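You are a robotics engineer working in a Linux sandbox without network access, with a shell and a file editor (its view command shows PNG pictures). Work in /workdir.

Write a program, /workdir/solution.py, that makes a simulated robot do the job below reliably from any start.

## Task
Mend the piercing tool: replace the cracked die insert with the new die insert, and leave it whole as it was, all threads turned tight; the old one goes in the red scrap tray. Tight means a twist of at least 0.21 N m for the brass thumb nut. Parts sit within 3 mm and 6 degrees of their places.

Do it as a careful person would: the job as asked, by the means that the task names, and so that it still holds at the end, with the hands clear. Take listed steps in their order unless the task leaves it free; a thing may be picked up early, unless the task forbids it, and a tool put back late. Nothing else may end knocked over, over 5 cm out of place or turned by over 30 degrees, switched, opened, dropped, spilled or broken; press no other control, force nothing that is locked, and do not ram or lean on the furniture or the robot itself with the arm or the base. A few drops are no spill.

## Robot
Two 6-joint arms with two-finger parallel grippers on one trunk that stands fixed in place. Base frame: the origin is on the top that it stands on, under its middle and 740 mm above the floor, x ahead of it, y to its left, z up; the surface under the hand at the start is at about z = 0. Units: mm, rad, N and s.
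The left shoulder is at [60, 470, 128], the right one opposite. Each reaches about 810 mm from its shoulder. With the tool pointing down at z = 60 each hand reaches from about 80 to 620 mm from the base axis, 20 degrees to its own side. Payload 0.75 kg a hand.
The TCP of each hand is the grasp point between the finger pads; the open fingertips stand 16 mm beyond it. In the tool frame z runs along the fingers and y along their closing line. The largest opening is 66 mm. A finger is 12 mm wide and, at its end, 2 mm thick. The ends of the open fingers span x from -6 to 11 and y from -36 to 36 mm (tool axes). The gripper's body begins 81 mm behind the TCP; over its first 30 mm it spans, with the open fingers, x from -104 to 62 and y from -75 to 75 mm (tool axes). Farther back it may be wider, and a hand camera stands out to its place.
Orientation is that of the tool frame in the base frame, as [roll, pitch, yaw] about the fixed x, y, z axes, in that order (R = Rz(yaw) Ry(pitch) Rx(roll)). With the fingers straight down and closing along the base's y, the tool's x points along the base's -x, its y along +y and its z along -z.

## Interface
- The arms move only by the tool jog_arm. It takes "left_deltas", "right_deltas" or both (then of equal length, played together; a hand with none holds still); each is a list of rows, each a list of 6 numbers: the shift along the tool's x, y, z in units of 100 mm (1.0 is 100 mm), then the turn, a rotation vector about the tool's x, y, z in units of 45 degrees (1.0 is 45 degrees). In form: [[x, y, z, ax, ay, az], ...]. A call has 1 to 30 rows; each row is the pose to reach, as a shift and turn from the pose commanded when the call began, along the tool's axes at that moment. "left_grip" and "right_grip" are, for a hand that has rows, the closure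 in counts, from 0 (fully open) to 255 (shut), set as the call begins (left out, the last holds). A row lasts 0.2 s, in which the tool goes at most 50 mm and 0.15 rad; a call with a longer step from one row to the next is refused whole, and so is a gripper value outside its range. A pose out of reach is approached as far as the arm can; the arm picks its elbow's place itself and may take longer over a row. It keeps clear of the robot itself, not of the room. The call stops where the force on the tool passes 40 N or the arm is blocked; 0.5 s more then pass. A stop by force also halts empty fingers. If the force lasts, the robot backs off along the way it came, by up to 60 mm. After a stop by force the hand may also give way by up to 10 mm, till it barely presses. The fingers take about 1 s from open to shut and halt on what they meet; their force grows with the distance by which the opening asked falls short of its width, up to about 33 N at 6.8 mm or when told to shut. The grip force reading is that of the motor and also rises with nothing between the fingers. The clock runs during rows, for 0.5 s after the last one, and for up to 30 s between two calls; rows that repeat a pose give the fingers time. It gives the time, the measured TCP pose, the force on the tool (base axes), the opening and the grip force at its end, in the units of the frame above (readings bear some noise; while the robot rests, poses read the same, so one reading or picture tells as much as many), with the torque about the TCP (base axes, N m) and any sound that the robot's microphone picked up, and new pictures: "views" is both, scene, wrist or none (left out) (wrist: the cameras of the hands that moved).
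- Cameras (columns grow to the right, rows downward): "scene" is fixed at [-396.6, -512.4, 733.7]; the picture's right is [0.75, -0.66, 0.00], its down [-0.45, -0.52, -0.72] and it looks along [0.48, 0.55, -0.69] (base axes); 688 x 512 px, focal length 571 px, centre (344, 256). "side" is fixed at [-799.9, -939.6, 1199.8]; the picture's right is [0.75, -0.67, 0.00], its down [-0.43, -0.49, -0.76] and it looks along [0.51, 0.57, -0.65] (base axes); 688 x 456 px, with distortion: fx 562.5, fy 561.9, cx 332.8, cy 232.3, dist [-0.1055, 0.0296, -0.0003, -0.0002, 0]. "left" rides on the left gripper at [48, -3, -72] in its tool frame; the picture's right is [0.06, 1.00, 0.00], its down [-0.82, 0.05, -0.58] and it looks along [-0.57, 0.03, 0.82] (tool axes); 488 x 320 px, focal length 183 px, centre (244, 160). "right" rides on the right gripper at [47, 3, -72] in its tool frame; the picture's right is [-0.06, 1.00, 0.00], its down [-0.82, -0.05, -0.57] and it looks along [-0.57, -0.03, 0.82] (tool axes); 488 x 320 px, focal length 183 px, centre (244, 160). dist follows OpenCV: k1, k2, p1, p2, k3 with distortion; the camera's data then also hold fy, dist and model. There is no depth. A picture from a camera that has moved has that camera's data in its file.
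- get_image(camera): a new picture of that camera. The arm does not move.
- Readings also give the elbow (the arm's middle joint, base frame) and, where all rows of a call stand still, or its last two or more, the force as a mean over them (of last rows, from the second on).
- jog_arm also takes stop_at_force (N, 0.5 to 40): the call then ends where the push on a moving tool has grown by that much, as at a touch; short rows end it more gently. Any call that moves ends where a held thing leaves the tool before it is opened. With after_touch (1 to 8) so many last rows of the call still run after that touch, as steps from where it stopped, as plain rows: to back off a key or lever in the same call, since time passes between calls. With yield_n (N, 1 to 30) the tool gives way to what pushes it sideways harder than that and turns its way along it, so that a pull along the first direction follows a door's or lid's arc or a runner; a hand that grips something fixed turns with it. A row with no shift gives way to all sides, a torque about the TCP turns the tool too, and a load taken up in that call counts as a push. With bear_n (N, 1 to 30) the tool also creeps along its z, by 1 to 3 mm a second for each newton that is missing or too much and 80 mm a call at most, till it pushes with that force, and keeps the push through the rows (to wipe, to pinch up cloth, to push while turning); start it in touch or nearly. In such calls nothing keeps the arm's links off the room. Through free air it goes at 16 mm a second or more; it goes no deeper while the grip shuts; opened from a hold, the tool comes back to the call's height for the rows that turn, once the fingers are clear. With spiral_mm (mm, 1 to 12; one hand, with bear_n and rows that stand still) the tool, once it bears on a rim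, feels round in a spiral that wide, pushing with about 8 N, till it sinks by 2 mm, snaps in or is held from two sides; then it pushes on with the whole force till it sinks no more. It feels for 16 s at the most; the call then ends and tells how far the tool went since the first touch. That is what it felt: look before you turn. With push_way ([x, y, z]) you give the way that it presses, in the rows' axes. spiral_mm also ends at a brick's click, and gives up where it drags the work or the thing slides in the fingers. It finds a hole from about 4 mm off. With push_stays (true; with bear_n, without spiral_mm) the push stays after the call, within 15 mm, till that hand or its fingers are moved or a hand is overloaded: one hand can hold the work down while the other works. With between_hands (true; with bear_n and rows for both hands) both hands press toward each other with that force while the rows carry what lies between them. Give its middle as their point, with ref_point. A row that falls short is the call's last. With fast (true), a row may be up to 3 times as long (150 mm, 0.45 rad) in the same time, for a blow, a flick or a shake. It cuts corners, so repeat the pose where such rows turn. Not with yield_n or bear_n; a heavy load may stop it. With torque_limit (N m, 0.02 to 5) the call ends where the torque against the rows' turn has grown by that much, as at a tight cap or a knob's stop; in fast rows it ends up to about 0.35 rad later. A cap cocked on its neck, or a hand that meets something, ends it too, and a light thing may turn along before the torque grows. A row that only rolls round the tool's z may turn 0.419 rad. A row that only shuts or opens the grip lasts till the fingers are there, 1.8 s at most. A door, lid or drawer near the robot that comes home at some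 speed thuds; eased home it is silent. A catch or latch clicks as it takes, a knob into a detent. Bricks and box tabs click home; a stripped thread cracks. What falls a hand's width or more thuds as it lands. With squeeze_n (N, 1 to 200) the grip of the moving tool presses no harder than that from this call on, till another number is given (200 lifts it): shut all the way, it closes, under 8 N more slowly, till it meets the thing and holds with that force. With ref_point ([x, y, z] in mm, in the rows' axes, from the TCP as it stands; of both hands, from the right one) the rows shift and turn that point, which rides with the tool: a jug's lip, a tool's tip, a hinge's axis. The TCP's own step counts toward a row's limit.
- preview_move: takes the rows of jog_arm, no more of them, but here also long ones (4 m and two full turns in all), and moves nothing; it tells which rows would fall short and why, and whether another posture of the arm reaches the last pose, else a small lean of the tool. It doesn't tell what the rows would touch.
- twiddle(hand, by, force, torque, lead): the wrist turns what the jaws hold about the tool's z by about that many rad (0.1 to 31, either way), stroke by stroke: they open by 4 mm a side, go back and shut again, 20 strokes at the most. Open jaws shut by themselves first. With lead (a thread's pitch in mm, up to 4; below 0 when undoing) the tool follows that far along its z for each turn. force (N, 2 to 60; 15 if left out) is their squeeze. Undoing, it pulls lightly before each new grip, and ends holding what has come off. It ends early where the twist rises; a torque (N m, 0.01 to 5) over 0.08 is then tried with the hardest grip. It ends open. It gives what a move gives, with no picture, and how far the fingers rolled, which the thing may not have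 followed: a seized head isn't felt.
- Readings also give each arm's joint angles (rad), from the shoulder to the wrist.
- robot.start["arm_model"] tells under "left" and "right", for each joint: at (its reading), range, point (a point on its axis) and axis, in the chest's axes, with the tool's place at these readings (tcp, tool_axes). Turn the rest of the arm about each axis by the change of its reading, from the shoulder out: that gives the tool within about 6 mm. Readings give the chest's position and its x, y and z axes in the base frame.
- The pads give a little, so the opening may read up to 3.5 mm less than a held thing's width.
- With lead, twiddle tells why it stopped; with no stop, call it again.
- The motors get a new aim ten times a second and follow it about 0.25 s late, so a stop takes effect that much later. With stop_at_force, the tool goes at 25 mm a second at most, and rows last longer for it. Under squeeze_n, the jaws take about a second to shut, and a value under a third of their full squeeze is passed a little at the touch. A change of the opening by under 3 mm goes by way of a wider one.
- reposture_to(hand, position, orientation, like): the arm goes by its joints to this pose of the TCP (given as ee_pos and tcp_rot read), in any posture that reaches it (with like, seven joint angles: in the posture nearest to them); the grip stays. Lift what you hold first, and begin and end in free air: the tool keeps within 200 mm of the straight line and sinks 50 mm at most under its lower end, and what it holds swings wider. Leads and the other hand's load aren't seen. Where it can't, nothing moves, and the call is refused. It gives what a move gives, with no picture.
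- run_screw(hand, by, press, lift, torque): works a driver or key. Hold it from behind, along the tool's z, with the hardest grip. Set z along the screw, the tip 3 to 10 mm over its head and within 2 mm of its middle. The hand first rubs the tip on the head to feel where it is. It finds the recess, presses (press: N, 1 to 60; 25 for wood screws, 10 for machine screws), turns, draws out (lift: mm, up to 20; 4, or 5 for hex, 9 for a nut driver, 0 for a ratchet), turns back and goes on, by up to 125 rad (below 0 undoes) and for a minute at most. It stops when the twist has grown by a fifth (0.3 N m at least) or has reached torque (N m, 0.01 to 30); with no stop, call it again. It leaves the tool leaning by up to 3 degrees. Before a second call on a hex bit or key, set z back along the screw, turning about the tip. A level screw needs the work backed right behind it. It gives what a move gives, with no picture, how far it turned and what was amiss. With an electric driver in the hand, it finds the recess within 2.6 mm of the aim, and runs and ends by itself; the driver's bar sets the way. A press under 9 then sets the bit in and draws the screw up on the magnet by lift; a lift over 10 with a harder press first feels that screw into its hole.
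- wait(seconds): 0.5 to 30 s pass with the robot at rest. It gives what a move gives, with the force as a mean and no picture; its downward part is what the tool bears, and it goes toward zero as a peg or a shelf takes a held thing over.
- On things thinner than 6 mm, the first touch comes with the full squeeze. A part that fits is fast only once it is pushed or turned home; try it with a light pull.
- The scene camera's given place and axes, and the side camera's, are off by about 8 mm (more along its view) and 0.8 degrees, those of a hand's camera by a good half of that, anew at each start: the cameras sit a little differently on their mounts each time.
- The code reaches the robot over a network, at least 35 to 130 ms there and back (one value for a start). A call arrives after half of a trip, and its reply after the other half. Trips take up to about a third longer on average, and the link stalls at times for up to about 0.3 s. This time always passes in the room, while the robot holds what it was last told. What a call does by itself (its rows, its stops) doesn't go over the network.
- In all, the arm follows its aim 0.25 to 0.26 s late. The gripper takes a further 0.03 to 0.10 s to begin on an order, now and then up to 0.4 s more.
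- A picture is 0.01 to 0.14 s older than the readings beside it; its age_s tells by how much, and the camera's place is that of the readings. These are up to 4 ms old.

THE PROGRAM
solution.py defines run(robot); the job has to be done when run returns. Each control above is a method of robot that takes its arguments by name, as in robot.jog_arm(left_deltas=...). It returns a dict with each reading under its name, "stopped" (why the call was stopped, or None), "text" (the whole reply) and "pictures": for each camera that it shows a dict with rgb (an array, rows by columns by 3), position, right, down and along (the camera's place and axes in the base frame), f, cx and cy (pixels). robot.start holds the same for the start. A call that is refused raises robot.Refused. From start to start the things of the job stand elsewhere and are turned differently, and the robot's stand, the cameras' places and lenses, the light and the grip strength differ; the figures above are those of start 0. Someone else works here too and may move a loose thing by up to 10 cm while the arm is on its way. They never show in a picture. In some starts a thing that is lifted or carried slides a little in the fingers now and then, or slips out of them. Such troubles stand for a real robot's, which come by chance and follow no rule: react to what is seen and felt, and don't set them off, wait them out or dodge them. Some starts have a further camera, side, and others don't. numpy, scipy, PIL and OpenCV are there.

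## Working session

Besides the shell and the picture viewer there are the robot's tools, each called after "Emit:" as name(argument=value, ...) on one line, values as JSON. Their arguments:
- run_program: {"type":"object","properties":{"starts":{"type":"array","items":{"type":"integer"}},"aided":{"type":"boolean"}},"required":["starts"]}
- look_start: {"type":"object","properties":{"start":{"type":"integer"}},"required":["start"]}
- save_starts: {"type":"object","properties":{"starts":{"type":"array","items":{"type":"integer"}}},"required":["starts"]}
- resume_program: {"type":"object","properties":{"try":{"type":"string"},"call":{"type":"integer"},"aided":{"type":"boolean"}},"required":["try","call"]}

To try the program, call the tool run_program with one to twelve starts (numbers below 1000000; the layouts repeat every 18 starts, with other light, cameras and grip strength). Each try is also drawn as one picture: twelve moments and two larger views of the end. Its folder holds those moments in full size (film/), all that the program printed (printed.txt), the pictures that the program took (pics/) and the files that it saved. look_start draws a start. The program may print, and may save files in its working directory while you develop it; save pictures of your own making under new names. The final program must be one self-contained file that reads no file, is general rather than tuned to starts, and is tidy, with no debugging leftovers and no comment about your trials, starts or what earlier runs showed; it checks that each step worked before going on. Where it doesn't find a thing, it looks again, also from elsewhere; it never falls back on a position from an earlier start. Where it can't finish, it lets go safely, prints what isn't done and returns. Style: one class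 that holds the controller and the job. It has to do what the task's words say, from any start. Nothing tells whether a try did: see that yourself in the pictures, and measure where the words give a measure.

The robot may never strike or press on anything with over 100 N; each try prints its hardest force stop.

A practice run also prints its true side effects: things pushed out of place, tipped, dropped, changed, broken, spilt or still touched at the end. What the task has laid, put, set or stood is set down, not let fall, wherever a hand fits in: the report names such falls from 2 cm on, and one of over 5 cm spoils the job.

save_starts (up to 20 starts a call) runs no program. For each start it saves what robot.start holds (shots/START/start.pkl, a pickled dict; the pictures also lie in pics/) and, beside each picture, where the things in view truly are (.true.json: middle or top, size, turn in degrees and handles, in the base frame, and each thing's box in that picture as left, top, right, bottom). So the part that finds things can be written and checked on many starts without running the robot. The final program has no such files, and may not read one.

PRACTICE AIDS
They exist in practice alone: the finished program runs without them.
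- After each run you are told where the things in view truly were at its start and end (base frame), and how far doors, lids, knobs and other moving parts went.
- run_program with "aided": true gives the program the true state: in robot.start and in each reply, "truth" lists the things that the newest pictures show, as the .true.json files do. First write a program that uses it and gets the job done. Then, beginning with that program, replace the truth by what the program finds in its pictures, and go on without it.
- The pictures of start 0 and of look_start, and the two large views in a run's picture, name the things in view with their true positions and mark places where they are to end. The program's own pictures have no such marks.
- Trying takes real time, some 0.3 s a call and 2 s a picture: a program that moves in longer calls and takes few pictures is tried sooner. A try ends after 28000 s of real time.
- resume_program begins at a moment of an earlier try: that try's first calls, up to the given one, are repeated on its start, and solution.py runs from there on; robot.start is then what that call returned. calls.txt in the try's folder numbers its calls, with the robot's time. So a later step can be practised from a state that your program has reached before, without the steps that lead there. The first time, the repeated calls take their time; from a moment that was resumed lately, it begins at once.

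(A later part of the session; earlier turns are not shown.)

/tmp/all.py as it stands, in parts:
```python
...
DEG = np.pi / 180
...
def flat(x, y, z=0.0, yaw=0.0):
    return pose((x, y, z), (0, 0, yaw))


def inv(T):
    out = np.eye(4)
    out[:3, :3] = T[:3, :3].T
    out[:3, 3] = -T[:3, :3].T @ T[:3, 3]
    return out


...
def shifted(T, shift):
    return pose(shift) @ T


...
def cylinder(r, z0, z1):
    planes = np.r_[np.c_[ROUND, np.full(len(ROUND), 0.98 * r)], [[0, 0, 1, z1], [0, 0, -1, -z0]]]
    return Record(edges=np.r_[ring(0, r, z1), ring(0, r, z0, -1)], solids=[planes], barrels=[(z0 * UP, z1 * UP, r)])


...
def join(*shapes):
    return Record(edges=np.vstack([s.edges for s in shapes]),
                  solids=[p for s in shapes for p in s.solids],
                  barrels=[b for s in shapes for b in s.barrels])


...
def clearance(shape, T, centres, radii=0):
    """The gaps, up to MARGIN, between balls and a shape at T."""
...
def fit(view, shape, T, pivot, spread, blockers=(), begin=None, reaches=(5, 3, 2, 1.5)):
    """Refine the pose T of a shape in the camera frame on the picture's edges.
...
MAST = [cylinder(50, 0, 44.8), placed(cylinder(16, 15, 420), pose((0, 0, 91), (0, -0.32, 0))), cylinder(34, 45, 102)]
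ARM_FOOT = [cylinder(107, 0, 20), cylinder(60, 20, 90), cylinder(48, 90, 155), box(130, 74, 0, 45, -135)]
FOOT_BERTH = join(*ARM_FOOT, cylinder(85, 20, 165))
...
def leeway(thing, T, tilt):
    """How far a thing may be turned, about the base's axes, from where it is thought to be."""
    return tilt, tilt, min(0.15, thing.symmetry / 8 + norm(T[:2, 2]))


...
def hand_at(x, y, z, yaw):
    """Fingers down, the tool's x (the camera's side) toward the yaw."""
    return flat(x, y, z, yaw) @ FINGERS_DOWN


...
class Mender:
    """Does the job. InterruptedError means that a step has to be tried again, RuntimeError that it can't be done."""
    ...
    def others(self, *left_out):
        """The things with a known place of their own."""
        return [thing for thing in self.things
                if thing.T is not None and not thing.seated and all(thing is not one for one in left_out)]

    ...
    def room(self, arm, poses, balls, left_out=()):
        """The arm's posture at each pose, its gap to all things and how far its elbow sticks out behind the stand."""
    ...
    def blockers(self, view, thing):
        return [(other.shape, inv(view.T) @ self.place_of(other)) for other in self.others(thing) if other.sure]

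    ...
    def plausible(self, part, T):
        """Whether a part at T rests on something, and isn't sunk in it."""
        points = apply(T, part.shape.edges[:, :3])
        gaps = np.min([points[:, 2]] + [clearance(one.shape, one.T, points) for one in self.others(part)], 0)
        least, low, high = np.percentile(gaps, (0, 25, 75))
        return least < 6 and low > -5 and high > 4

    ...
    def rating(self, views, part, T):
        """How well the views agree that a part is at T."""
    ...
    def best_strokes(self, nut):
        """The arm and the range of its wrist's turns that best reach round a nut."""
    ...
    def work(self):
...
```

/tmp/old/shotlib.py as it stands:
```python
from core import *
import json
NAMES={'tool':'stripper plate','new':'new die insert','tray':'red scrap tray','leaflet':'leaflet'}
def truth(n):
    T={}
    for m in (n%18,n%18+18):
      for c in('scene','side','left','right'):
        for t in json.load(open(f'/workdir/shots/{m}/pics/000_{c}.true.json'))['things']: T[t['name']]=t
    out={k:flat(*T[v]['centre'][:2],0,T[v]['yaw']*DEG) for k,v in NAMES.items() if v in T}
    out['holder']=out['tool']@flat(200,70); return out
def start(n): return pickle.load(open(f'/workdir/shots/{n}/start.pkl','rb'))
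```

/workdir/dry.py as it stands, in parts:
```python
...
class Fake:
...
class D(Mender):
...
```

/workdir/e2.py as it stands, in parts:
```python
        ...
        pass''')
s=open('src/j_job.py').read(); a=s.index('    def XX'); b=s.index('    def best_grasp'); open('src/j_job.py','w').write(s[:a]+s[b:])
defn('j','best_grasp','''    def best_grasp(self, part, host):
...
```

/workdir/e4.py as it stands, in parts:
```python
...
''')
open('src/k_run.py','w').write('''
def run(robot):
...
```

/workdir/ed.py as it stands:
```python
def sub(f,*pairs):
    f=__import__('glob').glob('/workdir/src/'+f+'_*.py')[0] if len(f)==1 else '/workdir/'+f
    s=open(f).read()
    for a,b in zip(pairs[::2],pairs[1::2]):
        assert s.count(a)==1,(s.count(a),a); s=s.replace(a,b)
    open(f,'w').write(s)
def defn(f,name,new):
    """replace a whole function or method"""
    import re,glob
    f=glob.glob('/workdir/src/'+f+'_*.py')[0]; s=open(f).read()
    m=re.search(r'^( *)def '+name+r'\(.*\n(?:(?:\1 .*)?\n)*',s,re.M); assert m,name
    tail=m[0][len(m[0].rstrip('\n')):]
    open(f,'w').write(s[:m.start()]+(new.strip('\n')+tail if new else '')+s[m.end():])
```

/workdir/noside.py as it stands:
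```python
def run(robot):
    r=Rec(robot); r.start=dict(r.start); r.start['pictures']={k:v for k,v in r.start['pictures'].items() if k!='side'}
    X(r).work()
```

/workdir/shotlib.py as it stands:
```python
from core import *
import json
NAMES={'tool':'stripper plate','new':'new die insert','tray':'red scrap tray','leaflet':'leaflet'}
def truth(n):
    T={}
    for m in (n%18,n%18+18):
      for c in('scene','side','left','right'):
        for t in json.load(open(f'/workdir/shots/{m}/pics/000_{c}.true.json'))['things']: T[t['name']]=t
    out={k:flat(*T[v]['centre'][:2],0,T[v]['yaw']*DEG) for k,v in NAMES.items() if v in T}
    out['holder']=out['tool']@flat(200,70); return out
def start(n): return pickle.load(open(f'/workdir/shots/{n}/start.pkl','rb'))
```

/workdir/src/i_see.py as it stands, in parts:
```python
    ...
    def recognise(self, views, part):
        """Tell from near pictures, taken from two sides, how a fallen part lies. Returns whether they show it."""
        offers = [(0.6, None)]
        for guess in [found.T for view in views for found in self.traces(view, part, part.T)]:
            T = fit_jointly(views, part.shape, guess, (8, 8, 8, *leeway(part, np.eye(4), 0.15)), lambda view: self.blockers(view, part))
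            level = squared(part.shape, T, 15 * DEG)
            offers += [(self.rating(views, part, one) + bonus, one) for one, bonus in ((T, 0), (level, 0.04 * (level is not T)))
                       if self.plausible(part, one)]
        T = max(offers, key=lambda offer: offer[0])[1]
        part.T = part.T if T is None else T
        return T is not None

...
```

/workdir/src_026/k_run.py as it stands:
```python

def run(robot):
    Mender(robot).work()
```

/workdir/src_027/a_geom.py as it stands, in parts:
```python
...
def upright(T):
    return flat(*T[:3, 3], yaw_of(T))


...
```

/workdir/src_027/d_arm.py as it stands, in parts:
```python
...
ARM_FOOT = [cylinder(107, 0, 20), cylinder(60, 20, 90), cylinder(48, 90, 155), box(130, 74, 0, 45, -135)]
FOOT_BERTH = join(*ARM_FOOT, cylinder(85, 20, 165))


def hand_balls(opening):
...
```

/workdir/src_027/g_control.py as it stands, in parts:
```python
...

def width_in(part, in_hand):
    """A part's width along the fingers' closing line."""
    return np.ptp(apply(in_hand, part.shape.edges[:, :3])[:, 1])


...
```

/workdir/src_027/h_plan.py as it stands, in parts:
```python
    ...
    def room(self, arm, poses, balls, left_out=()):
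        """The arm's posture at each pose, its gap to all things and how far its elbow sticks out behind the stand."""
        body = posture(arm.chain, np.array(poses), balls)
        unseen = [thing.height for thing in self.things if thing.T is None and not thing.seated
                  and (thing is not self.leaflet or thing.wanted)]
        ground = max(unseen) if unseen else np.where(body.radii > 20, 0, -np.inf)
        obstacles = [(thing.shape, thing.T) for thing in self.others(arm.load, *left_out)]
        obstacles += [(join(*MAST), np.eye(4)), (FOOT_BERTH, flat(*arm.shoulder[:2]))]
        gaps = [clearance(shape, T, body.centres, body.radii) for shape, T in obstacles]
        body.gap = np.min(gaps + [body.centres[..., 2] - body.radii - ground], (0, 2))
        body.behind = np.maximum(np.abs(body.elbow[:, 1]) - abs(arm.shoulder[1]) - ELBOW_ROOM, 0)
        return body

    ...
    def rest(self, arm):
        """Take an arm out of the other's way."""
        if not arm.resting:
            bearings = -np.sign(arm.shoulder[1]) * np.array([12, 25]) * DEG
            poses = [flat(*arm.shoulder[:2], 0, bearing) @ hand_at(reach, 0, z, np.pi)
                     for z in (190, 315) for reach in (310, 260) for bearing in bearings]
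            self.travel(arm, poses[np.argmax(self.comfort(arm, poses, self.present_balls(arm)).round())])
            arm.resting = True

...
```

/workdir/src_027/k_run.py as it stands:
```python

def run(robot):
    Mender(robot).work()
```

```bash
cd /workdir && python3 - <<'EOF'
from ed import *
sub('h','''        obstacles = [(thing.shape, thing.T) for thing in self.others(arm.load, *left_out)]
        obstacles += [(join(*MAST), np.eye(4)), (FOOT_BERTH, flat(*arm.shoulder[:2]))]
        gaps = [clearance(shape, T, body.centres, body.radii) for shape, T in obstacles]
''','''        obstacles = [(thing.shape, thing.T, 0) for thing in self.others(arm.load, *left_out)]
        obstacles += [(join(*MAST), np.eye(4), MAST_BERTH), (FOOT_BERTH, flat(*arm.shoulder[:2]), 0)]
        gaps = [clearance(shape, T, body.centres, body.radii + berth) for shape, T, berth in obstacles]
''')
sub('d','FOOT_BERTH = join(*ARM_FOOT, cylinder(85, 20, 165))\n','FOOT_BERTH = join(*ARM_FOOT, cylinder(85, 20, 165))\nMAST_BERTH = 5.0\n')
EOF
cat src/*.py | awk 'length>120{print NR": "$0}'; OMP_NUM_THREADS=1 python3 dry.py
```

```text
310:     good = np.clip((strength - 3) / 4, 0, 1) * np.clip(2.5 - np.abs(miss) / np.hypot(0.35, 0.25 * view.f / at[:, 2]), 0, 1)
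320:         fits = [fit(view, shape, inv(view.T) @ T, inv(view.T) @ T, spread, blockers(view), None, reaches) for view in views]
517: LEAFLET = placed(prism([(-96, 0), (96, 0), (37, 265)], -210, 210), flat(0, 0, 0, np.pi / 2) @ pose(turn=(np.pi / 2, 0, 0)))
542:                   coloured=coloured, T=None, last=None, sure=False, seated=False, fallen=False, host=None, tried=[], **handling)
550:     nuts = [make_thing(which + " thumb nut", NUT, BRASS, 360, toppled + [(0, 45), (0, 135)], seat=flat(x, 0, 59), lead=7,
1135:             T = fit_jointly(views, part.shape, guess, (8, 8, 8, *leeway(part, np.eye(4), 0.15)), lambda view: self.blockers(view, part))
1137:             offers += [(self.rating(views, part, one) + bonus, one) for one, bonus in ((T, 0), (level, 0.04 * (level is not T)))
1190:         stops = [(arm, flat(*arm.shoulder[:2], 0, -np.sign(arm.shoulder[1]) * bearing * DEG) @ hand_at(reach, 0, 0, np.pi))
1306:             grasps = [shifted(upright(part.T), (length - 15) * way) @ hand_at(0, 0, part.grip, one * DEG) for one in part.grasps]
 0 calls 468 rows 4061 looks 118 gap 16 7 elb 486 518 22s R:pun L:fir(-75,90) R:sec(150,-45) R:str(150,-165) L:cra(-240,0) R:new/0/15(0,120) R:new R:str L:fir R:sec R:pun
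 1 calls 647 rows 4638 looks 140 gap 16 14 elb 518 491 23s L:pun R:fir(-125,-90) L:sec(100,90) R:str(-25,-135) R:cra(-240,-0) L:new L:str R:fir L:sec L:pun
 2 calls 454 rows 3861 looks 113 gap 16 23 elb 484 491 23s R:pun L:fir(-75,90) R:sec(100,105) R:str(125,-180) L:cra(-280,0) R:new R:str R:fir R:sec R:pun
 3 calls 465 rows 4001 looks 118 gap 16 5 elb 492 492 19s R:pun L:fir(-75,90) R:sec(150,-45) R:str(50,120) L:cra(-240,0) R:new/180/15(0,75) R:new R:str L:fir R:sec R:pun
 4 calls 465 rows 3989 looks 118 gap 16 3 elb 486 501 22s R:pun L:fir(-125,90) R:sec(150,-45) R:str(50,120) L:cra(-240,0) R:new/0/30(-75,105) L:new R:str L:fir R:sec R:pun
 5 calls 451 rows 3725 looks 113 gap 16 12 elb 484 489 17s R:pun L:fir(-125,75) R:sec(125,-60) R:str(-0,105) L:cra(-280,0) R:new R:str L:fir R:sec R:pun
 6 calls 452 rows 3892 looks 113 gap 16 12 elb 488 481 20s R:pun L:fir(-75,90) R:sec(75,90) R:str(125,150) L:cra(-240,0) R:new R:str L:fir R:sec R:pun
 7 calls 454 rows 3902 looks 113 gap 15 12 elb 486 515 17s R:pun L:fir(-125,75) R:sec(150,-45) R:str(150,-165) L:cra(-240,0) R:new R:str L:fir R:sec R:pun
 8 calls 454 rows 3892 looks 113 gap 16 12 elb 486 492 20s R:pun L:fir(-150,-105) R:sec(150,-45) R:str(150,-165) L:cra(-240,0) R:new R:str L:fir R:sec R:pun
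 9 calls 451 rows 3757 looks 113 gap 16 14 elb 484 493 19s R:pun L:fir(-150,-90) R:sec(150,-60) R:str(125,-165) L:cra(-280,0) R:new R:str L:fir R:sec R:pun
10 calls 450 rows 3780 looks 113 gap 16 25 elb 485 493 18s R:pun L:fir(-75,90) R:sec(150,-60) R:str(125,-150) L:cra(-280,0) R:new R:str R:fir R:sec R:pun
11 calls 452 rows 3796 looks 113 gap 16 16 elb 493 491 19s R:pun L:fir(-125,-90) R:sec(150,-60) R:str(150,-180) L:cra(-280,0) R:new R:str L:fir R:sec R:pun
12 calls 458 rows 3942 looks 113 gap 16 12 elb 486 488 23s R:pun L:fir(-125,75) R:sec(150,-45) R:str(125,-195) L:cra(-240,0) R:new R:str L:fir R:sec R:pun
13 calls 452 rows 3780 looks 113 gap 16 23 elb 484 479 20s R:pun L:fir(-125,75) R:sec(100,90) R:str(125,-150) L:cra(-280,0) R:new R:str L:fir R:sec R:pun
14 calls 451 rows 3775 looks 113 gap 16 24 elb 493 478 18s R:pun L:fir(-125,-90) R:sec(100,90) R:str(100,-75) L:cra(-280,0) R:new R:str L:fir R:sec R:pun
15 calls 645 rows 4592 looks 140 gap 16 14 elb 518 491 19s L:pun R:fir(-125,-90) L:sec(75,-90) R:str(-25,-135) R:cra(-240,-0) L:new L:str R:fir L:sec L:pun
16 calls 450 rows 3706 looks 113 gap 7 8 elb 467 467 20s L:pun R:fir(-150,-60) L:sec(100,-90) L:str(150,-150) R:cra(-240,0) L:new L:str R:fir L:sec L:pun
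17 calls 452 rows 3768 looks 113 gap 16 6 elb 484 474 14s R:pun L:fir(-125,75) R:sec(100,90) R:str(0,120) L:cra(-280,0) R:new R:str L:fir R:sec R:pun
```

```bash
cd /workdir && cat > t59.py <<'EOF'
import core
from dry import *
for n in (1,15,0,2,11,16):
  for berth in (0,5):
    core.MAST_BERTH=berth; Mender.room.__globals__['MAST_BERTH']=berth; o=''
    for dx in (0,-8,-16):
        r=Fake(n); m=r.m=D(r); t=truth(n)
        if 'leaflet' not in t: t['leaflet']=flat(-190,5,0,95*DEG) if n%18==1 else flat(-202,42,0,101*DEG)
        for k in t: getattr(m,k).T=t[k]; getattr(m,k).sure=True
        m.tool.T=shifted(m.tool.T,(dx,0,0))
        for nut in m.nuts:
            try: a,lo,hi=m.best_strokes(nut); o+=' %s %4.0f..%4.0f'%(a.name[0],lo/DEG,hi/DEG)
            except RuntimeError: o+=' none'
        o+=' |'
    print(n,berth,o)
EOF
python3 t59.py; for d in runs/026_start91 runs/029_start217 runs/029_start231; do wc -l $d/calls.txt; done
```

```text
1 0  r -150.. 105 l -135.. 120 | r -135.. -30 l -135.. 120 | r -135.. -45 l -135.. 120 |
1 5  r -135.. -30 l -135.. 120 | l   30.. 120 l -135.. 120 | r -135.. -45 l -135.. 120 |
15 0  r -150.. 105 l -135.. 120 | r -135.. -30 l -135.. 120 | r -135.. -45 l -135.. 120 |
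15 5  r -135.. -30 l -135.. 120 | l   30.. 120 l -135.. 120 | r -135.. -45 l -135.. 120 |
0 0  l -135.. 120 r -135.. 120 | l -135.. 120 r -135.. 120 | l -135.. 120 r -135.. 120 |
0 5  l -135.. 120 r -135.. 120 | l -135.. 120 r -135.. 120 | l -135.. 120 r -150.. 105 |
2 0  l -135.. 120 r -135.. 120 | l -135.. 120 r -135.. 120 | l -135.. 120 r -135.. 120 |
2 5  l -135.. 120 r -135.. 120 | l -135.. 120 r -135.. 120 | l -135.. 120 r -135.. 120 |
11 0  l -135.. 120 r -135.. 120 | l -135.. 120 r -135.. 120 | l -135.. 120 r -135.. 120 |
11 5  l -135.. 120 r -135.. 120 | l -135.. 120 r -135.. 120 | l -135.. 120 r -135.. 120 |
16 0  r -135.. 120 l -135.. 120 | r -135.. 120 l -135.. 120 | r -135.. 120 l -135.. 120 |
16 5  r -135.. 120 l -135.. 120 | r -135.. 120 l -135.. 120 | r -135.. 120 l -135.. 120 |
671 runs/026_start91/calls.txt
817 runs/029_start217/calls.txt
678 runs/029_start231/calls.txt
```

```bash
cd /workdir && python3 - <<'EOF'
from ed import *
sub('b','''    good = np.clip((strength - 3) / 4, 0, 1) * np.clip(2.5 - np.abs(miss) / np.hypot(0.35, 0.25 * view.f / at[:, 2]), 0, 1)
''','''    tolerance = np.hypot(0.35, 0.25 * view.f / at[:, 2])
    good = np.clip((strength - 3) / 4, 0, 1) * np.clip(2.5 - np.abs(miss) / tolerance, 0, 1)
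''','''        fits = [fit(view, shape, inv(view.T) @ T, inv(view.T) @ T, spread, blockers(view), None, reaches) for view in views]
''','''        fits = [fit(view, shape, inv(view.T) @ T, inv(view.T) @ T, spread, blockers(view), None, reaches)
                for view in views]
''')
sub('e','''-210, 210), flat(0, 0, 0, np.pi / 2)''','''-210, 210),
                 flat(0, 0, 0, np.pi / 2)''','''fallen=False, host=None, tried=[], **handling)''','''fallen=False, host=None,
                  tried=[], **handling)''','''seat=flat(x, 0, 59), lead=7,
                       pins=(0,), fits=range(0, 360, 30), grip=18.5, grasps=range(0, 360, 30), weight=0.6,
''','''seat=flat(x, 0, 59),
                       lead=7, pins=(0,), fits=range(0, 360, 30), grip=18.5, grasps=range(0, 360, 30), weight=0.6,
''')
sub('i','''        offers = [(0.6, None)]
''','''        offers, spread = [(0.6, None)], (8, 8, 8, *leeway(part, np.eye(4), 0.15))
''','''guess, (8, 8, 8, *leeway(part, np.eye(4), 0.15)), lambda''','''guess, spread, lambda''',
'''            offers += [(self.rating(views, part, one) + bonus, one) for one, bonus in ((T, 0), (level, 0.04 * (level is not T)))
                       if self.plausible(part, one)]
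''','''            offers += [(self.rating(views, part, one) + bonus, one)
                       for one, bonus in ((T, 0), (level, 0.04 * (level is not T))) if self.plausible(part, one)]
''','''        stops = [(arm, flat(*arm.shoulder[:2], 0, -np.sign(arm.shoulder[1]) * bearing * DEG) @ hand_at(reach, 0, 0, np.pi))
''','''        stops = [(arm, hand_out(arm, bearing, reach, 0))
''')
sub('h','''            bearings = -np.sign(arm.shoulder[1]) * np.array([12, 25]) * DEG
            poses = [flat(*arm.shoulder[:2], 0, bearing) @ hand_at(reach, 0, z, np.pi)
                     for z in (190, 315) for reach in (310, 260) for bearing in bearings]
''','''            poses = [hand_out(arm, bearing, reach, z)
                     for z in (190, 315) for reach in (310, 260) for bearing in (12, 25)]
''')
sub('g','''def width_in(''','''def hand_out(arm, bearing, reach, z):
    """Fingers down, so far from the shoulder and so many degrees inward from straight ahead."""
    return flat(*arm.shoulder[:2], 0, -np.sign(arm.shoulder[1]) * bearing * DEG) @ hand_at(reach, 0, z, np.pi)


def width_in(''')
s=open('src/k_run.py').read(); print(repr(s)); print(repr(open('src/j_job.py').read()[-60:]))
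EOF
cat src/*.py | awk 'length>120{print NR": "$0}'; cat src/*.py | python3 -c "
import sys,re
s=sys.stdin.read()
for m in re.finditer(r'\n{4,}|\n{3}(?= )',s): print(s[:m.start()].count('\n'),repr(s[m.start()-30:m.end()+30]))"; python3 -m pyflakes --version; python3 -m pycodestyle --version
```

```text
'\ndef run(robot):\n    Mender(robot).work()\n'
'ess(RuntimeError):\n                    self.persist(step)\n\n\n'
1314:             grasps = [shifted(upright(part.T), (length - 15) * way) @ hand_at(0, 0, part.grip, one * DEG) for one in part.grasps]
1652 '            self.persist(step)\n\n\n\ndef run(robot):\n    Mender(rob'
python3.13: No module named pyflakes
python3.13: No module named pycodestyle
```

```bash
cd /workdir && python3 - <<'EOF'
from ed import *
sub('j','''            grasps = [shifted(upright(part.T), (length - 15) * way) @ hand_at(0, 0, part.grip, one * DEG) for one in part.grasps]
''','''            grasps = [shifted(upright(part.T), (length - 15) * way) @ hand_at(0, 0, part.grip, one * DEG)
                      for one in part.grasps]
''')
open('src/k_run.py','w').write('def run(robot):\n    Mender(robot).work()\n')
s=open('src/a_geom.py').read()
open('src/a_geom.py','w').write('''"""Mend the piercing tool: take it apart, scrap the cracked die insert, fit the new one and build the tool up again.

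Things are found by fitting edge models to the pictures. The arms' readings are some millimetres and degrees off, so
each picture of the tool from a hand's camera also corrects where that hand is taken to be.
"""
'''+s)
EOF
OMP_NUM_THREADS=1 python3 dry.py 0 16 && cp -r src src_028 && ./mk.sh noside.py
```

```text
 0 calls 468 rows 4061 looks 118 gap 16 7 elb 486 518 17s R:pun L:fir(-75,90) R:sec(150,-45) R:str(150,-165) L:cra(-240,0) R:new/0/15(0,120) R:new R:str L:fir R:sec R:pun
16 calls 450 rows 3706 looks 113 gap 7 8 elb 467 467 18s L:pun R:fir(-150,-60) L:sec(100,-90) L:str(150,-150) R:cra(-240,0) L:new L:str R:fir L:sec L:pun
```

Emit:
run_program(starts=[238,217,220,90], aided=true)

```text
start 238: the program ran to its end; ended at 1521 s after 710 calls; force stops 0; side effects: none; picture: runs/030_start238/film.png
truly, at the start (base frame, mm): new die insert middle [116.0, -321.0, 9.0], turned -167.0 degrees; stripper plate middle [130.0, 0.0, 53.0], turned -90.0 degrees; piercing punch middle [130.0, 0.0, 68.0], turned -90.0 degrees; spacer bush middle [130.0, 55.0, 36.0], turned -90.0 degrees; spacer bush middle [130.0, -55.0, 36.0], turned -90.0 degrees; brass thumb nut middle [130.0, 55.0, 67.0], turned -90.0 degrees; brass thumb nut middle [130.0, -55.0, 67.0], turned -90.0 degrees; cracked die insert middle [130.0, 0.0, 34.0], turned -90.0 degrees; scrap tray top [130.0, 260.0, 4.0], turned -90.0 degrees; leaflet middle [424.0, -119.0, 133.0], turned -76.0 degrees; red scrap tray middle [130.0, 260.0, 15.0], turned -90.0 degrees
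truly, at the end (base frame, mm): new die insert middle [130.0, 0.0, 34.0], turned -90.0 degrees; stripper plate middle [130.0, -1.0, 53.0], turned -90.0 degrees; piercing punch middle [130.0, 0.0, 68.0], turned -90.0 degrees; spacer bush middle [130.0, 55.0, 36.0], turned -90.0 degrees; spacer bush middle [130.0, -55.0, 36.0], turned -90.0 degrees; brass thumb nut middle [130.0, 55.0, 67.0], turned -45.0 degrees; brass thumb nut middle [130.0, -55.0, 67.0], turned -106.0 degrees; cracked die insert middle [130.0, 237.0, 13.0], turned -90.0 degrees; scrap tray top [130.0, 259.0, 4.0], turned -90.0 degrees; leaflet middle [424.0, -119.0, 133.0], turned -76.0 degrees; red scrap tray middle [130.0, 259.0, 15.0], turned -90.0 degrees

start 217: the program ran to its end; ended at 1436 s after 716 calls; force stops 0; side effects: none; picture: runs/030_start217/film.png
truly, at the start (base frame, mm): new die insert middle [217.0, 155.0, 9.0], turned -34.0 degrees; stripper plate middle [120.0, 50.0, 53.0], turned 90.0 degrees; piercing punch middle [120.0, 50.0, 68.0], turned 90.0 degrees; spacer bush middle [120.0, -5.0, 36.0], turned 90.0 degrees; spacer bush middle [120.0, 105.0, 36.0], turned 90.0 degrees; brass thumb nut middle [120.0, -5.0, 67.0], turned 90.0 degrees; brass thumb nut middle [120.0, 105.0, 67.0], turned 90.0 degrees; cracked die insert middle [120.0, 50.0, 34.0], turned 90.0 degrees; scrap tray top [120.0, -210.0, 4.0], turned 90.0 degrees; red scrap tray middle [120.0, -210.0, 15.0], turned 90.0 degrees
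truly, at the end (base frame, mm): new die insert middle [120.0, 50.0, 34.0], turned -90.0 degrees; stripper plate middle [120.0, 50.0, 53.0], turned 90.0 degrees; piercing punch middle [120.0, 50.0, 68.0], turned 91.0 degrees; spacer bush middle [120.0, -5.0, 36.0], turned 90.0 degrees; spacer bush middle [120.0, 105.0, 36.0], turned 90.0 degrees; brass thumb nut middle [120.0, -5.0, 67.0], turned -75.0 degrees; brass thumb nut middle [120.0, 105.0, 67.0], turned 77.0 degrees; cracked die insert middle [120.0, -189.0, 13.0], turned 90.0 degrees; scrap tray top [121.0, -210.0, 4.0], turned 90.0 degrees; red scrap tray middle [121.0, -210.0, 15.0], turned 90.0 degrees

start 220: the program ran to its end; ended at 1363 s after 670 calls; force stops 0; side effects: none; picture: runs/030_start220/film.png
truly, at the start (base frame, mm): new die insert middle [116.0, -321.0, 9.0], turned -167.0 degrees; stripper plate middle [130.0, 0.0, 53.0], turned -90.0 degrees; piercing punch middle [130.0, 0.0, 68.0], turned -90.0 degrees; spacer bush middle [130.0, 55.0, 36.0], turned -90.0 degrees; brass thumb nut middle [130.0, 55.0, 67.0], turned -90.0 degrees; brass thumb nut middle [130.0, -55.0, 67.0], turned -90.0 degrees; cracked die insert middle [130.0, 0.0, 34.0], turned -90.0 degrees; scrap tray top [130.0, 260.0, 4.0], turned -90.0 degrees; leaflet middle [424.0, -119.0, 133.0], turned -76.0 degrees; red scrap tray middle [130.0, 260.0, 15.0], turned -90.0 degrees
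truly, at the end (base frame, mm): new die insert middle [130.0, 0.0, 34.0], turned 90.0 degrees; stripper plate middle [131.0, 0.0, 53.0], turned -90.0 degrees; piercing punch middle [131.0, 0.0, 68.0], turned -90.0 degrees; spacer bush middle [130.0, 55.0, 36.0], turned -90.0 degrees; brass thumb nut middle [130.0, 55.0, 67.0], turned -87.0 degrees; brass thumb nut middle [130.0, -55.0, 67.0], turned -57.0 degrees; cracked die insert middle [131.0, 242.0, 13.0], turned -90.0 degrees; scrap tray top [130.0, 259.0, 4.0], turned -90.0 degrees; leaflet middle [424.0, -119.0, 133.0], turned -76.0 degrees; red scrap tray middle [130.0, 259.0, 15.0], turned -90.0 degrees
Trying again: the first thumb nut isn't where it was.

start 90: the program ran to its end; ended at 1444 s after 695 calls; force stops 0; side effects: none; picture: runs/030_start90/film.png
truly, at the start (base frame, mm): new die insert middle [9.0, -334.0, 9.0], turned -44.0 degrees; stripper plate middle [130.0, 0.0, 53.0], turned -90.0 degrees; piercing punch middle [130.0, 0.0, 68.0], turned -90.0 degrees; spacer bush middle [130.0, -55.0, 36.0], turned -90.0 degrees; brass thumb nut middle [130.0, 55.0, 67.0], turned -90.0 degrees; brass thumb nut middle [130.0, -55.0, 67.0], turned -90.0 degrees; cracked die insert middle [130.0, 0.0, 34.0], turned -90.0 degrees; scrap tray top [130.0, 260.0, 4.0], turned -90.0 degrees; leaflet middle [428.0, 74.0, 133.0], turned -107.0 degrees; red scrap tray middle [130.0, 260.0, 15.0], turned -90.0 degrees
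truly, at the end (base frame, mm): new die insert middle [130.0, 0.0, 34.0], turned 90.0 degrees; stripper plate middle [130.0, 0.0, 53.0], turned -90.0 degrees; piercing punch middle [130.0, 0.0, 68.0], turned -91.0 degrees; spacer bush middle [130.0, -55.0, 36.0], turned -90.0 degrees; brass thumb nut middle [130.0, 55.0, 67.0], turned -105.0 degrees; brass thumb nut middle [130.0, -55.0, 67.0], turned -87.0 degrees; cracked die insert middle [130.0, 239.0, 13.0], turned -90.0 degrees; scrap tray top [130.0, 259.0, 4.0], turned -90.0 degrees; red scrap tray middle [130.0, 259.0, 15.0], turned -90.0 degrees; leaflet middle [428.0, 74.0, 133.0], turned -107.0 degrees
```

```bash
cd /workdir; python3 rep.py 30 2>&1 | cut -c1-260 | head -40
```

```text
== 030_start217 calls 716 []
  mates pun1 new1 str1 fir1 sec1 pun1 | lifts [-1.3, -2.0, 0.1, -2.5, -0.4, -1.0] | downs [1, 2, 2, 1] | maxFz 23 | tight ['0.42', '0.44']
  low ['second  0.68']
== 030_start220 calls 669 ['383 pick InterruptedError("the first thumb nut isn\'t where it was")']
  mates pun1 new1 str1 fir1 sec1 pun1 | lifts [1.2, 0.9, -2.3, -3.2, -1.2, -1.2] | downs [2, 2, 2, 2, 2] | maxFz 24 | tight ['0.42', '0.42']
  held | 3 | cra@296 0.38 [-0.7  0.9  0.2] | cra@298 0.56 [-2.6 10.3 -1.9] | pun@650 0.89 [0.7 7.3 0.1]
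  low ['first t 0.22']
== 030_start238 calls 709 []
  mates pun1 new1 str1 fir1 sec1 pun1 | lifts [0.4, -1.3, -3.0, -3.3, -2.3, -1.2] | downs [2, 2, 2, 2, 2] | maxFz 29 | tight ['0.42', '0.43']
  held | 2 | sec@285 0.99 [-2.2  0.3  0.7] | sec@554 0.98 [-2.9 -0.1 -0. ]
  low ['punch h 0.53', 'punch h 0.58', 'punch h 0.68', 'punch h 0.61']
== /030_start90 calls 694 []
  mates pun1 new1 str3 fir1 sec1 pun1 | lifts [-0.9, -1.2, -1.9, -2.4, -2.1, -1.7] | downs [2, 2, 1, 2, 2] | maxFz 28 | tight ['0.47', '0.44']
  held | 1 | new@321 0.97 [ 0.2  0.5 -6.6]
```

View /workdir/runs/030_start220/film.png

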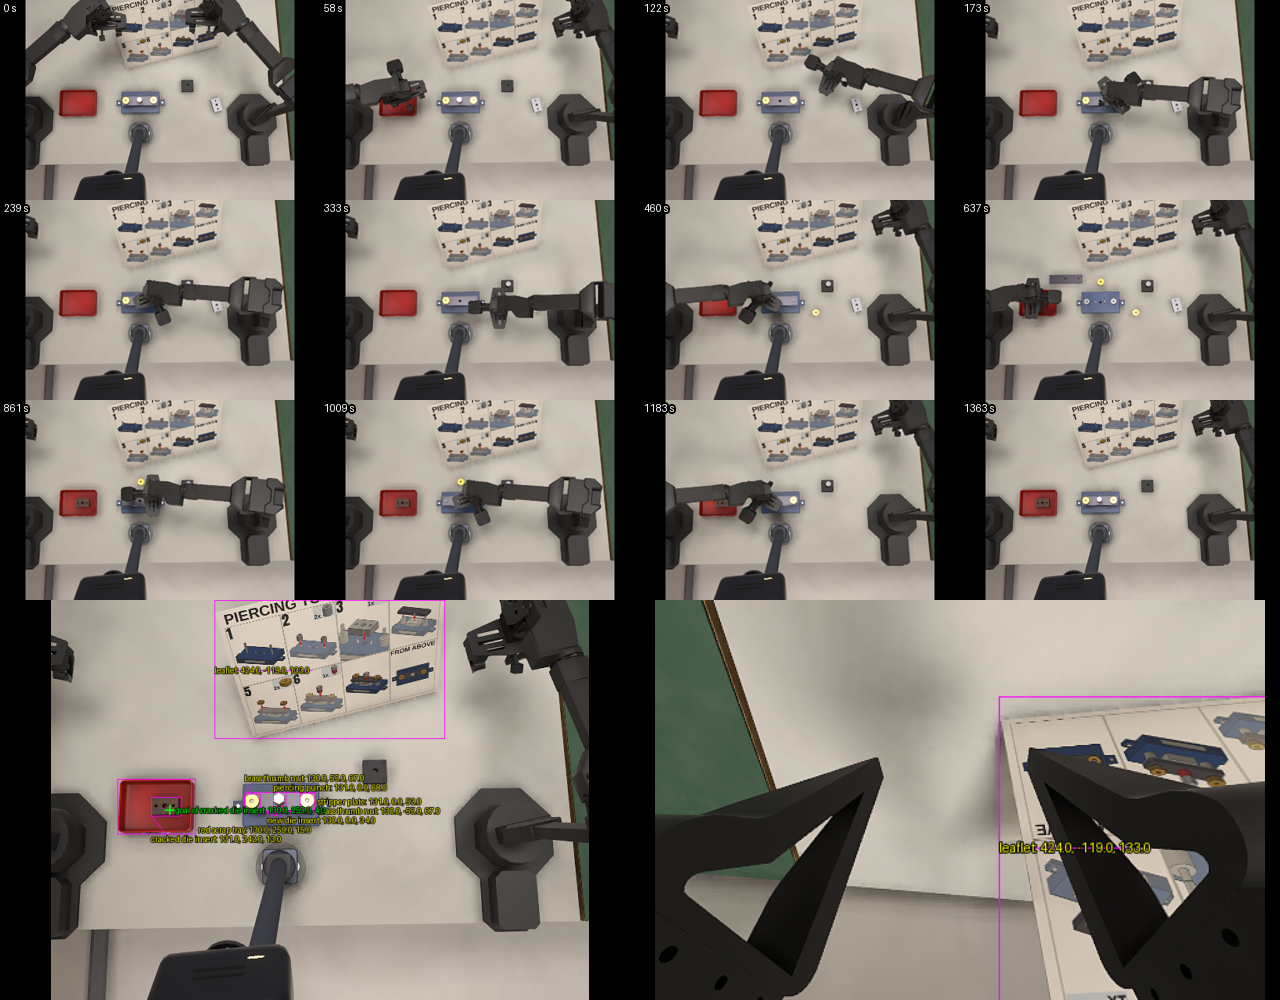

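```bash
cd /workdir; grep -n "measure new\|BRING cracked" -B1 -A0 runs/030_start217/dev.txt | cut -c1-120; grep -n "PICK cracked" -A8 runs/030_start217/dev.txt | cut -c1-100; grep -n "MATE" runs/030_start90/dev.txt; awk '/MATE/{c++} c==3' runs/030_start90/dev.txt | grep -v "look\|held" | head -50 | cut -c1-150
```

```text
78-     28 look l 0.81 417 [-0.6  2.7  1.  -0.2 -0.1 -0. ]
79:       measure new die insert True 0.93 155 [-2.1  0.3  0.9  0.   0.1 -0.2] (222.5 169.5 0.9 | 148.0) TRUE [217.0, 15
--
372-       measure stripper plate True 0.98 218 [ 1.2 -0.1 -0.7  0.1  0.1 -0.1] (279.3 89.3 -0.7 | 1.4) TRUE [271.0, 73.
373:319 BRING cracked die insert scrap tray cpu 65
--
412-     345 look l 0.86 168 [ 0.6  1.9  3.6 -0.8 -1.6 -0.1]
413:       measure new die insert True 0.90 180 [ 0.3  1.5  1.1  0.  -0.   0.6] (222.9 171.0 1.1 | 148.6) TRUE [217.0, 1
--
415-     347 look l 0.92 163 [-0.   0.8 -0.8 -1.5 -0.2 -0.4]
416:       measure new die insert True 0.86 177 [-0.8 -0.   0.8  0.  -0.1 -0.2] (222.0 171.0 0.8 | 148.4) TRUE [217.0, 1
--
443-     368 look l 0.94 262 [-0.2  0.1  0.   0.   0.  -0.3]
444:       measure new die insert True 0.92 186 [ 0.1  0.3  0.4 -0.  -0.   0.1] (128.7 61.7 25.9 | 91.6) TRUE [120.0, 50
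374:319 PICK cracked die insert ('right', 180, 0) cpu 65
375-319 REST left cpu 65
376-319 TRAVEL left (337.1 -244.4 190.1 | 76.4) cpu 65
377-     321 move l 34 (337.1 -244.4 190.1 | 76.4) miss [ 0.2  1.5 -0.9 -0.1  0.   0.2] Fz -3 o 65.8
378-321 TRAVEL right (0.0 0.0 90.0 | 180.0) cpu 65
379-     322 move r 24 (0.0 0.0 90.0 | 180.0) miss [-0.5 -0.1 -0.1 -0.1  0.3 -0. ] Fz -2 o 66.0
380-     323 look r 0.98 521 [-0.2  1.1 -0.1 -0.2  0.1  0.1]
381-     324 move r 4 (0.0 0.0 67.0 | -180.0) miss [ 0.8 -0.9 -2.4 -0.   0.   0. ] Fz -1 o 49.9
382-     325 look r 0.97 490 [-0.2  0.4  0.  -0.1  0.   0. ]
77:31 MATE right punch holder  cpu 46
414:343 MATE right piercing tool  cpu 69
453:368 MATE left piercing tool  cpu 70
529:424 MATE right piercing tool  cpu 75
650:550 MATE left piercing tool  cpu 80
772:677 MATE right piercing tool  cpu 87
368 MATE left piercing tool  cpu 70
     369 move l 4 (-0.5 0.1 104.4 | -0.1) miss [ 0.4  0.7  0.3  0.2 -0.1  0.2] Fz -10 o 35.6
     371 move l 3 (-0.5 0.1 98.2 | -0.1) miss [ 0.3 -0.5  0.1 -0.1 -0.1 -0.3] Fz -10 o 35.6
     373 move l 2 (-0.5 0.0 95.8 | -0.1) miss [ 0.2  0.6 -1.6  0.  -0.1  0.1] Fz -8 o 35.6
     374 move l 1 (-0.5 0.0 94.8 | -0.1) miss [-0.4  0.5 -0.3  0.1  0.1  0.1] Fz -4 o 35.6
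     375 move l 1 (-0.5 0.0 94.1 | -0.1) miss [-0.4 -0.4  0.3 -0.2  0.1  0.1] Fz -6 o 35.6
     376 move l 1 (-0.5 0.0 93.5 | -0.1) miss [ 0.5  0.5 -0.4  0.   0.   0.1] Fz -6 o 35.6
     377 move l 1 (-0.5 0.0 93.1 | -0.1) miss [-0.7  0.9  0.6  0.2  0.3  0.2] Fz -7 o 35.6
     378 touch l 4 (-0.6 1.0 87.3 | 0.1) miss [-1.2 -0.2  3.7  0.   0.5 -0. ] Fz 4 o 35.6
     379 touch l 17 (-0.6 1.0 87.3 | 0.1) miss [-2.3 -0.5  4.1 -0.1  0.7 -0.4] Fz -6 o 35.6
     381 touch l 2 (-2.9 0.4 95.6 | -0.3) miss [-1.4 -0.   0.  -0.1  0.1  0. ] Fz -13 o 35.6
     382 move l 4 (-0.3 0.0 104.5 | 0.0) miss [-0.7  0.6 -1.3  0.2  0.2 -0.1] Fz -5 o 35.6
     384 move l 2 (-0.2 0.1 98.4 | 0.0) miss [ 0.2  0.6 -0.3 -0.2  0.  -0.2] Fz -9 o 35.6
     386 move l 2 (-0.2 0.0 95.9 | -0.0) miss [-0.5  1.   2.8  0.1 -0.1 -0.1] Fz -5 o 35.6
     387 move l 3 (-0.2 0.0 94.9 | -0.0) miss [-2.  -0.3  3.2  0.1  0.6 -0. ] Fz -8 o 35.6
     388 move l 3 (-0.2 0.0 94.2 | -0.0) miss [-0.2  0.7 -0.2  0.   0.2 -0.1] Fz -10 o 35.6
     389 move l 1 (-0.2 0.0 93.6 | -0.0) miss [-0.8  0.   1.3 -0.1  0.3 -0.1] Fz -5 o 35.6
     390 move l 2 (-0.2 0.0 93.2 | -0.0) miss [-0.2  0.3  0.8 -0.   0.1 -0.1] Fz -4 o 35.6
     391 touch l 5 (-0.3 0.4 87.4 | -0.2) miss [-0.9 -0.3  4.   0.   0.1  0.1] Fz 7 o 35.6
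     392 touch l 17 (-0.3 0.4 87.4 | -0.2) miss [-0.2  0.3  3.7  0.1  0.3 -0.2] Fz -2 o 35.6
     394 touch l 2 (-0.5 0.7 95.6 | -0.4) miss [-0.6 -0.  -0.4 -0.2  0.1  0.1] Fz -14 o 35.6
     395 move l 4 (1.1 0.0 104.5 | 0.0) miss [ 0.4  0.8  0.5 -0.  -0.1 -0.1] Fz -10 o 35.6
     397 move l 3 (1.1 0.2 98.0 | 0.1) miss [-1.  -0.2  2.   0.   0.2 -0.2] Fz -6 o 35.6
     399 move l 3 (1.1 0.1 95.9 | 0.0) miss [ 0.7  0.6 -0.4  0.  -0.2 -0.1] Fz -8 o 35.6
     400 move l 1 (1.1 0.1 94.9 | 0.0) miss [-0.5  0.1 -0.4 -0.   0.3 -0.1] Fz -8 o 35.6
     401 move l 1 (1.1 0.1 94.2 | 0.0) miss [-0.4  0.   1.1 -0.1  0.1 -0.1] Fz -8 o 35.6
     402 touch l 5 (1.1 0.2 87.4 | -0.1) miss [-0.3 -0.5  0.6  0.1 -0.2 -0. ] Fz 3 o 35.6
     404 touch l 4 (1.1 0.2 82.4 | -0.1) miss [ 0.5  0.2 -1.2  0.1  0.  -0. ] Fz 1 o 35.6
     405 touch l 3 (1.1 0.2 77.4 | -0.1) miss [0.5 0.1 0.2 0.1 0.  0. ] Fz 1 o 35.6
     406 touch l 4 (1.1 0.2 72.4 | -0.1) miss [-0.4 -0.1  0.8  0.1  0.1  0. ] Fz 1 o 35.6
     407 touch l 4 (1.1 0.2 67.4 | -0.1) miss [ 0.4  0.2  0.1  0.1  0.1 -0. ] Fz 2 o 35.6
     408 touch l 4 (1.1 0.2 62.4 | -0.1) miss [-0.3 -0.2  3.   0.   0.2 -0. ] Fz 9 o 35.6
408 LET_GO left cpu 71
     411 move l 7 (0.9 0.0 107.3 | -0.1) miss [-0.   0.5  0.9  0.1 -0.  -0.1] Fz -5 o 49.6
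       measure stripper plate True 0.96 204 [-0.4 -0.5  0.1  0.3  0.  -0. ] (128.7 0.3 47.0 | 90.0) TRUE [130.0, 0.0, 53.0] yaw -90.0 tilt 0
412 BRING first thumb nut piercing tool cpu 72
412 PICK first thumb nut ('right', 180, 0) cpu 73
412 REST left cpu 73
412 TRAVEL left (405.3 -234.8 190.0 | 77.9) cpu 73
     413 move l 20 (405.3 -234.8 190.0 | 77.9) miss [ 0.9 -0.6 -0.6 -0.   0.1 -0.2] Fz 1 o 65.6
413 TRAVEL right (-149.3 45.9 63.7 | -179.9) cpu 73
     414 move r 17 (-149.3 45.9 63.7 | -179.9) miss [-0.5 -1.3  0.8  0.1 -0.  -0.1] Fz -1 o 65.6
       measure first thumb nut True 0.82 42 [ 0.1  0.2  0.1 -0.   0.   0. ] (83.3 -149.2 0.1 | 90.1) TRUE [85.0, -148.0, 8.0] yaw -71.0 tilt 0
     416 move r 4 (-149.1 45.7 40.6 | -179.9) miss [1.3 0.8 1.1 0.3 0.  0.1] Fz 0 o 43.6
       measure first thumb nut True 0.84 46 [-0.2 -0.6  0.3 -0.   0.   0. ] (83.2 -149.7 0.3 | 90.1) TRUE [85.0, -148.0, 8.0] yaw -71.0 tilt 0
     418 move r 4 (-149.6 45.9 22.8 | -179.9) miss [ 0.6 -0.   0.8 -0.1 -0.1 -0. ] Fz 0 o 43.6
     419 move r 2 (-149.6 45.9 18.8 | -179.9) miss [ 0.4 -0.3  0.2 -0.   0.1  0. ] Fz 1 o 43.6
     421 move r 7 (-148.7 45.8 61.1 | -180.0) miss [-0.5 -0.9 -2.7 -0.1 -0.   0.1] Fz -5 o 26.8
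422 PUT right piercing tool cpu 75
422 TRAVEL right (-54.7 0.1 113.6 | -180.0) cpu 75
```

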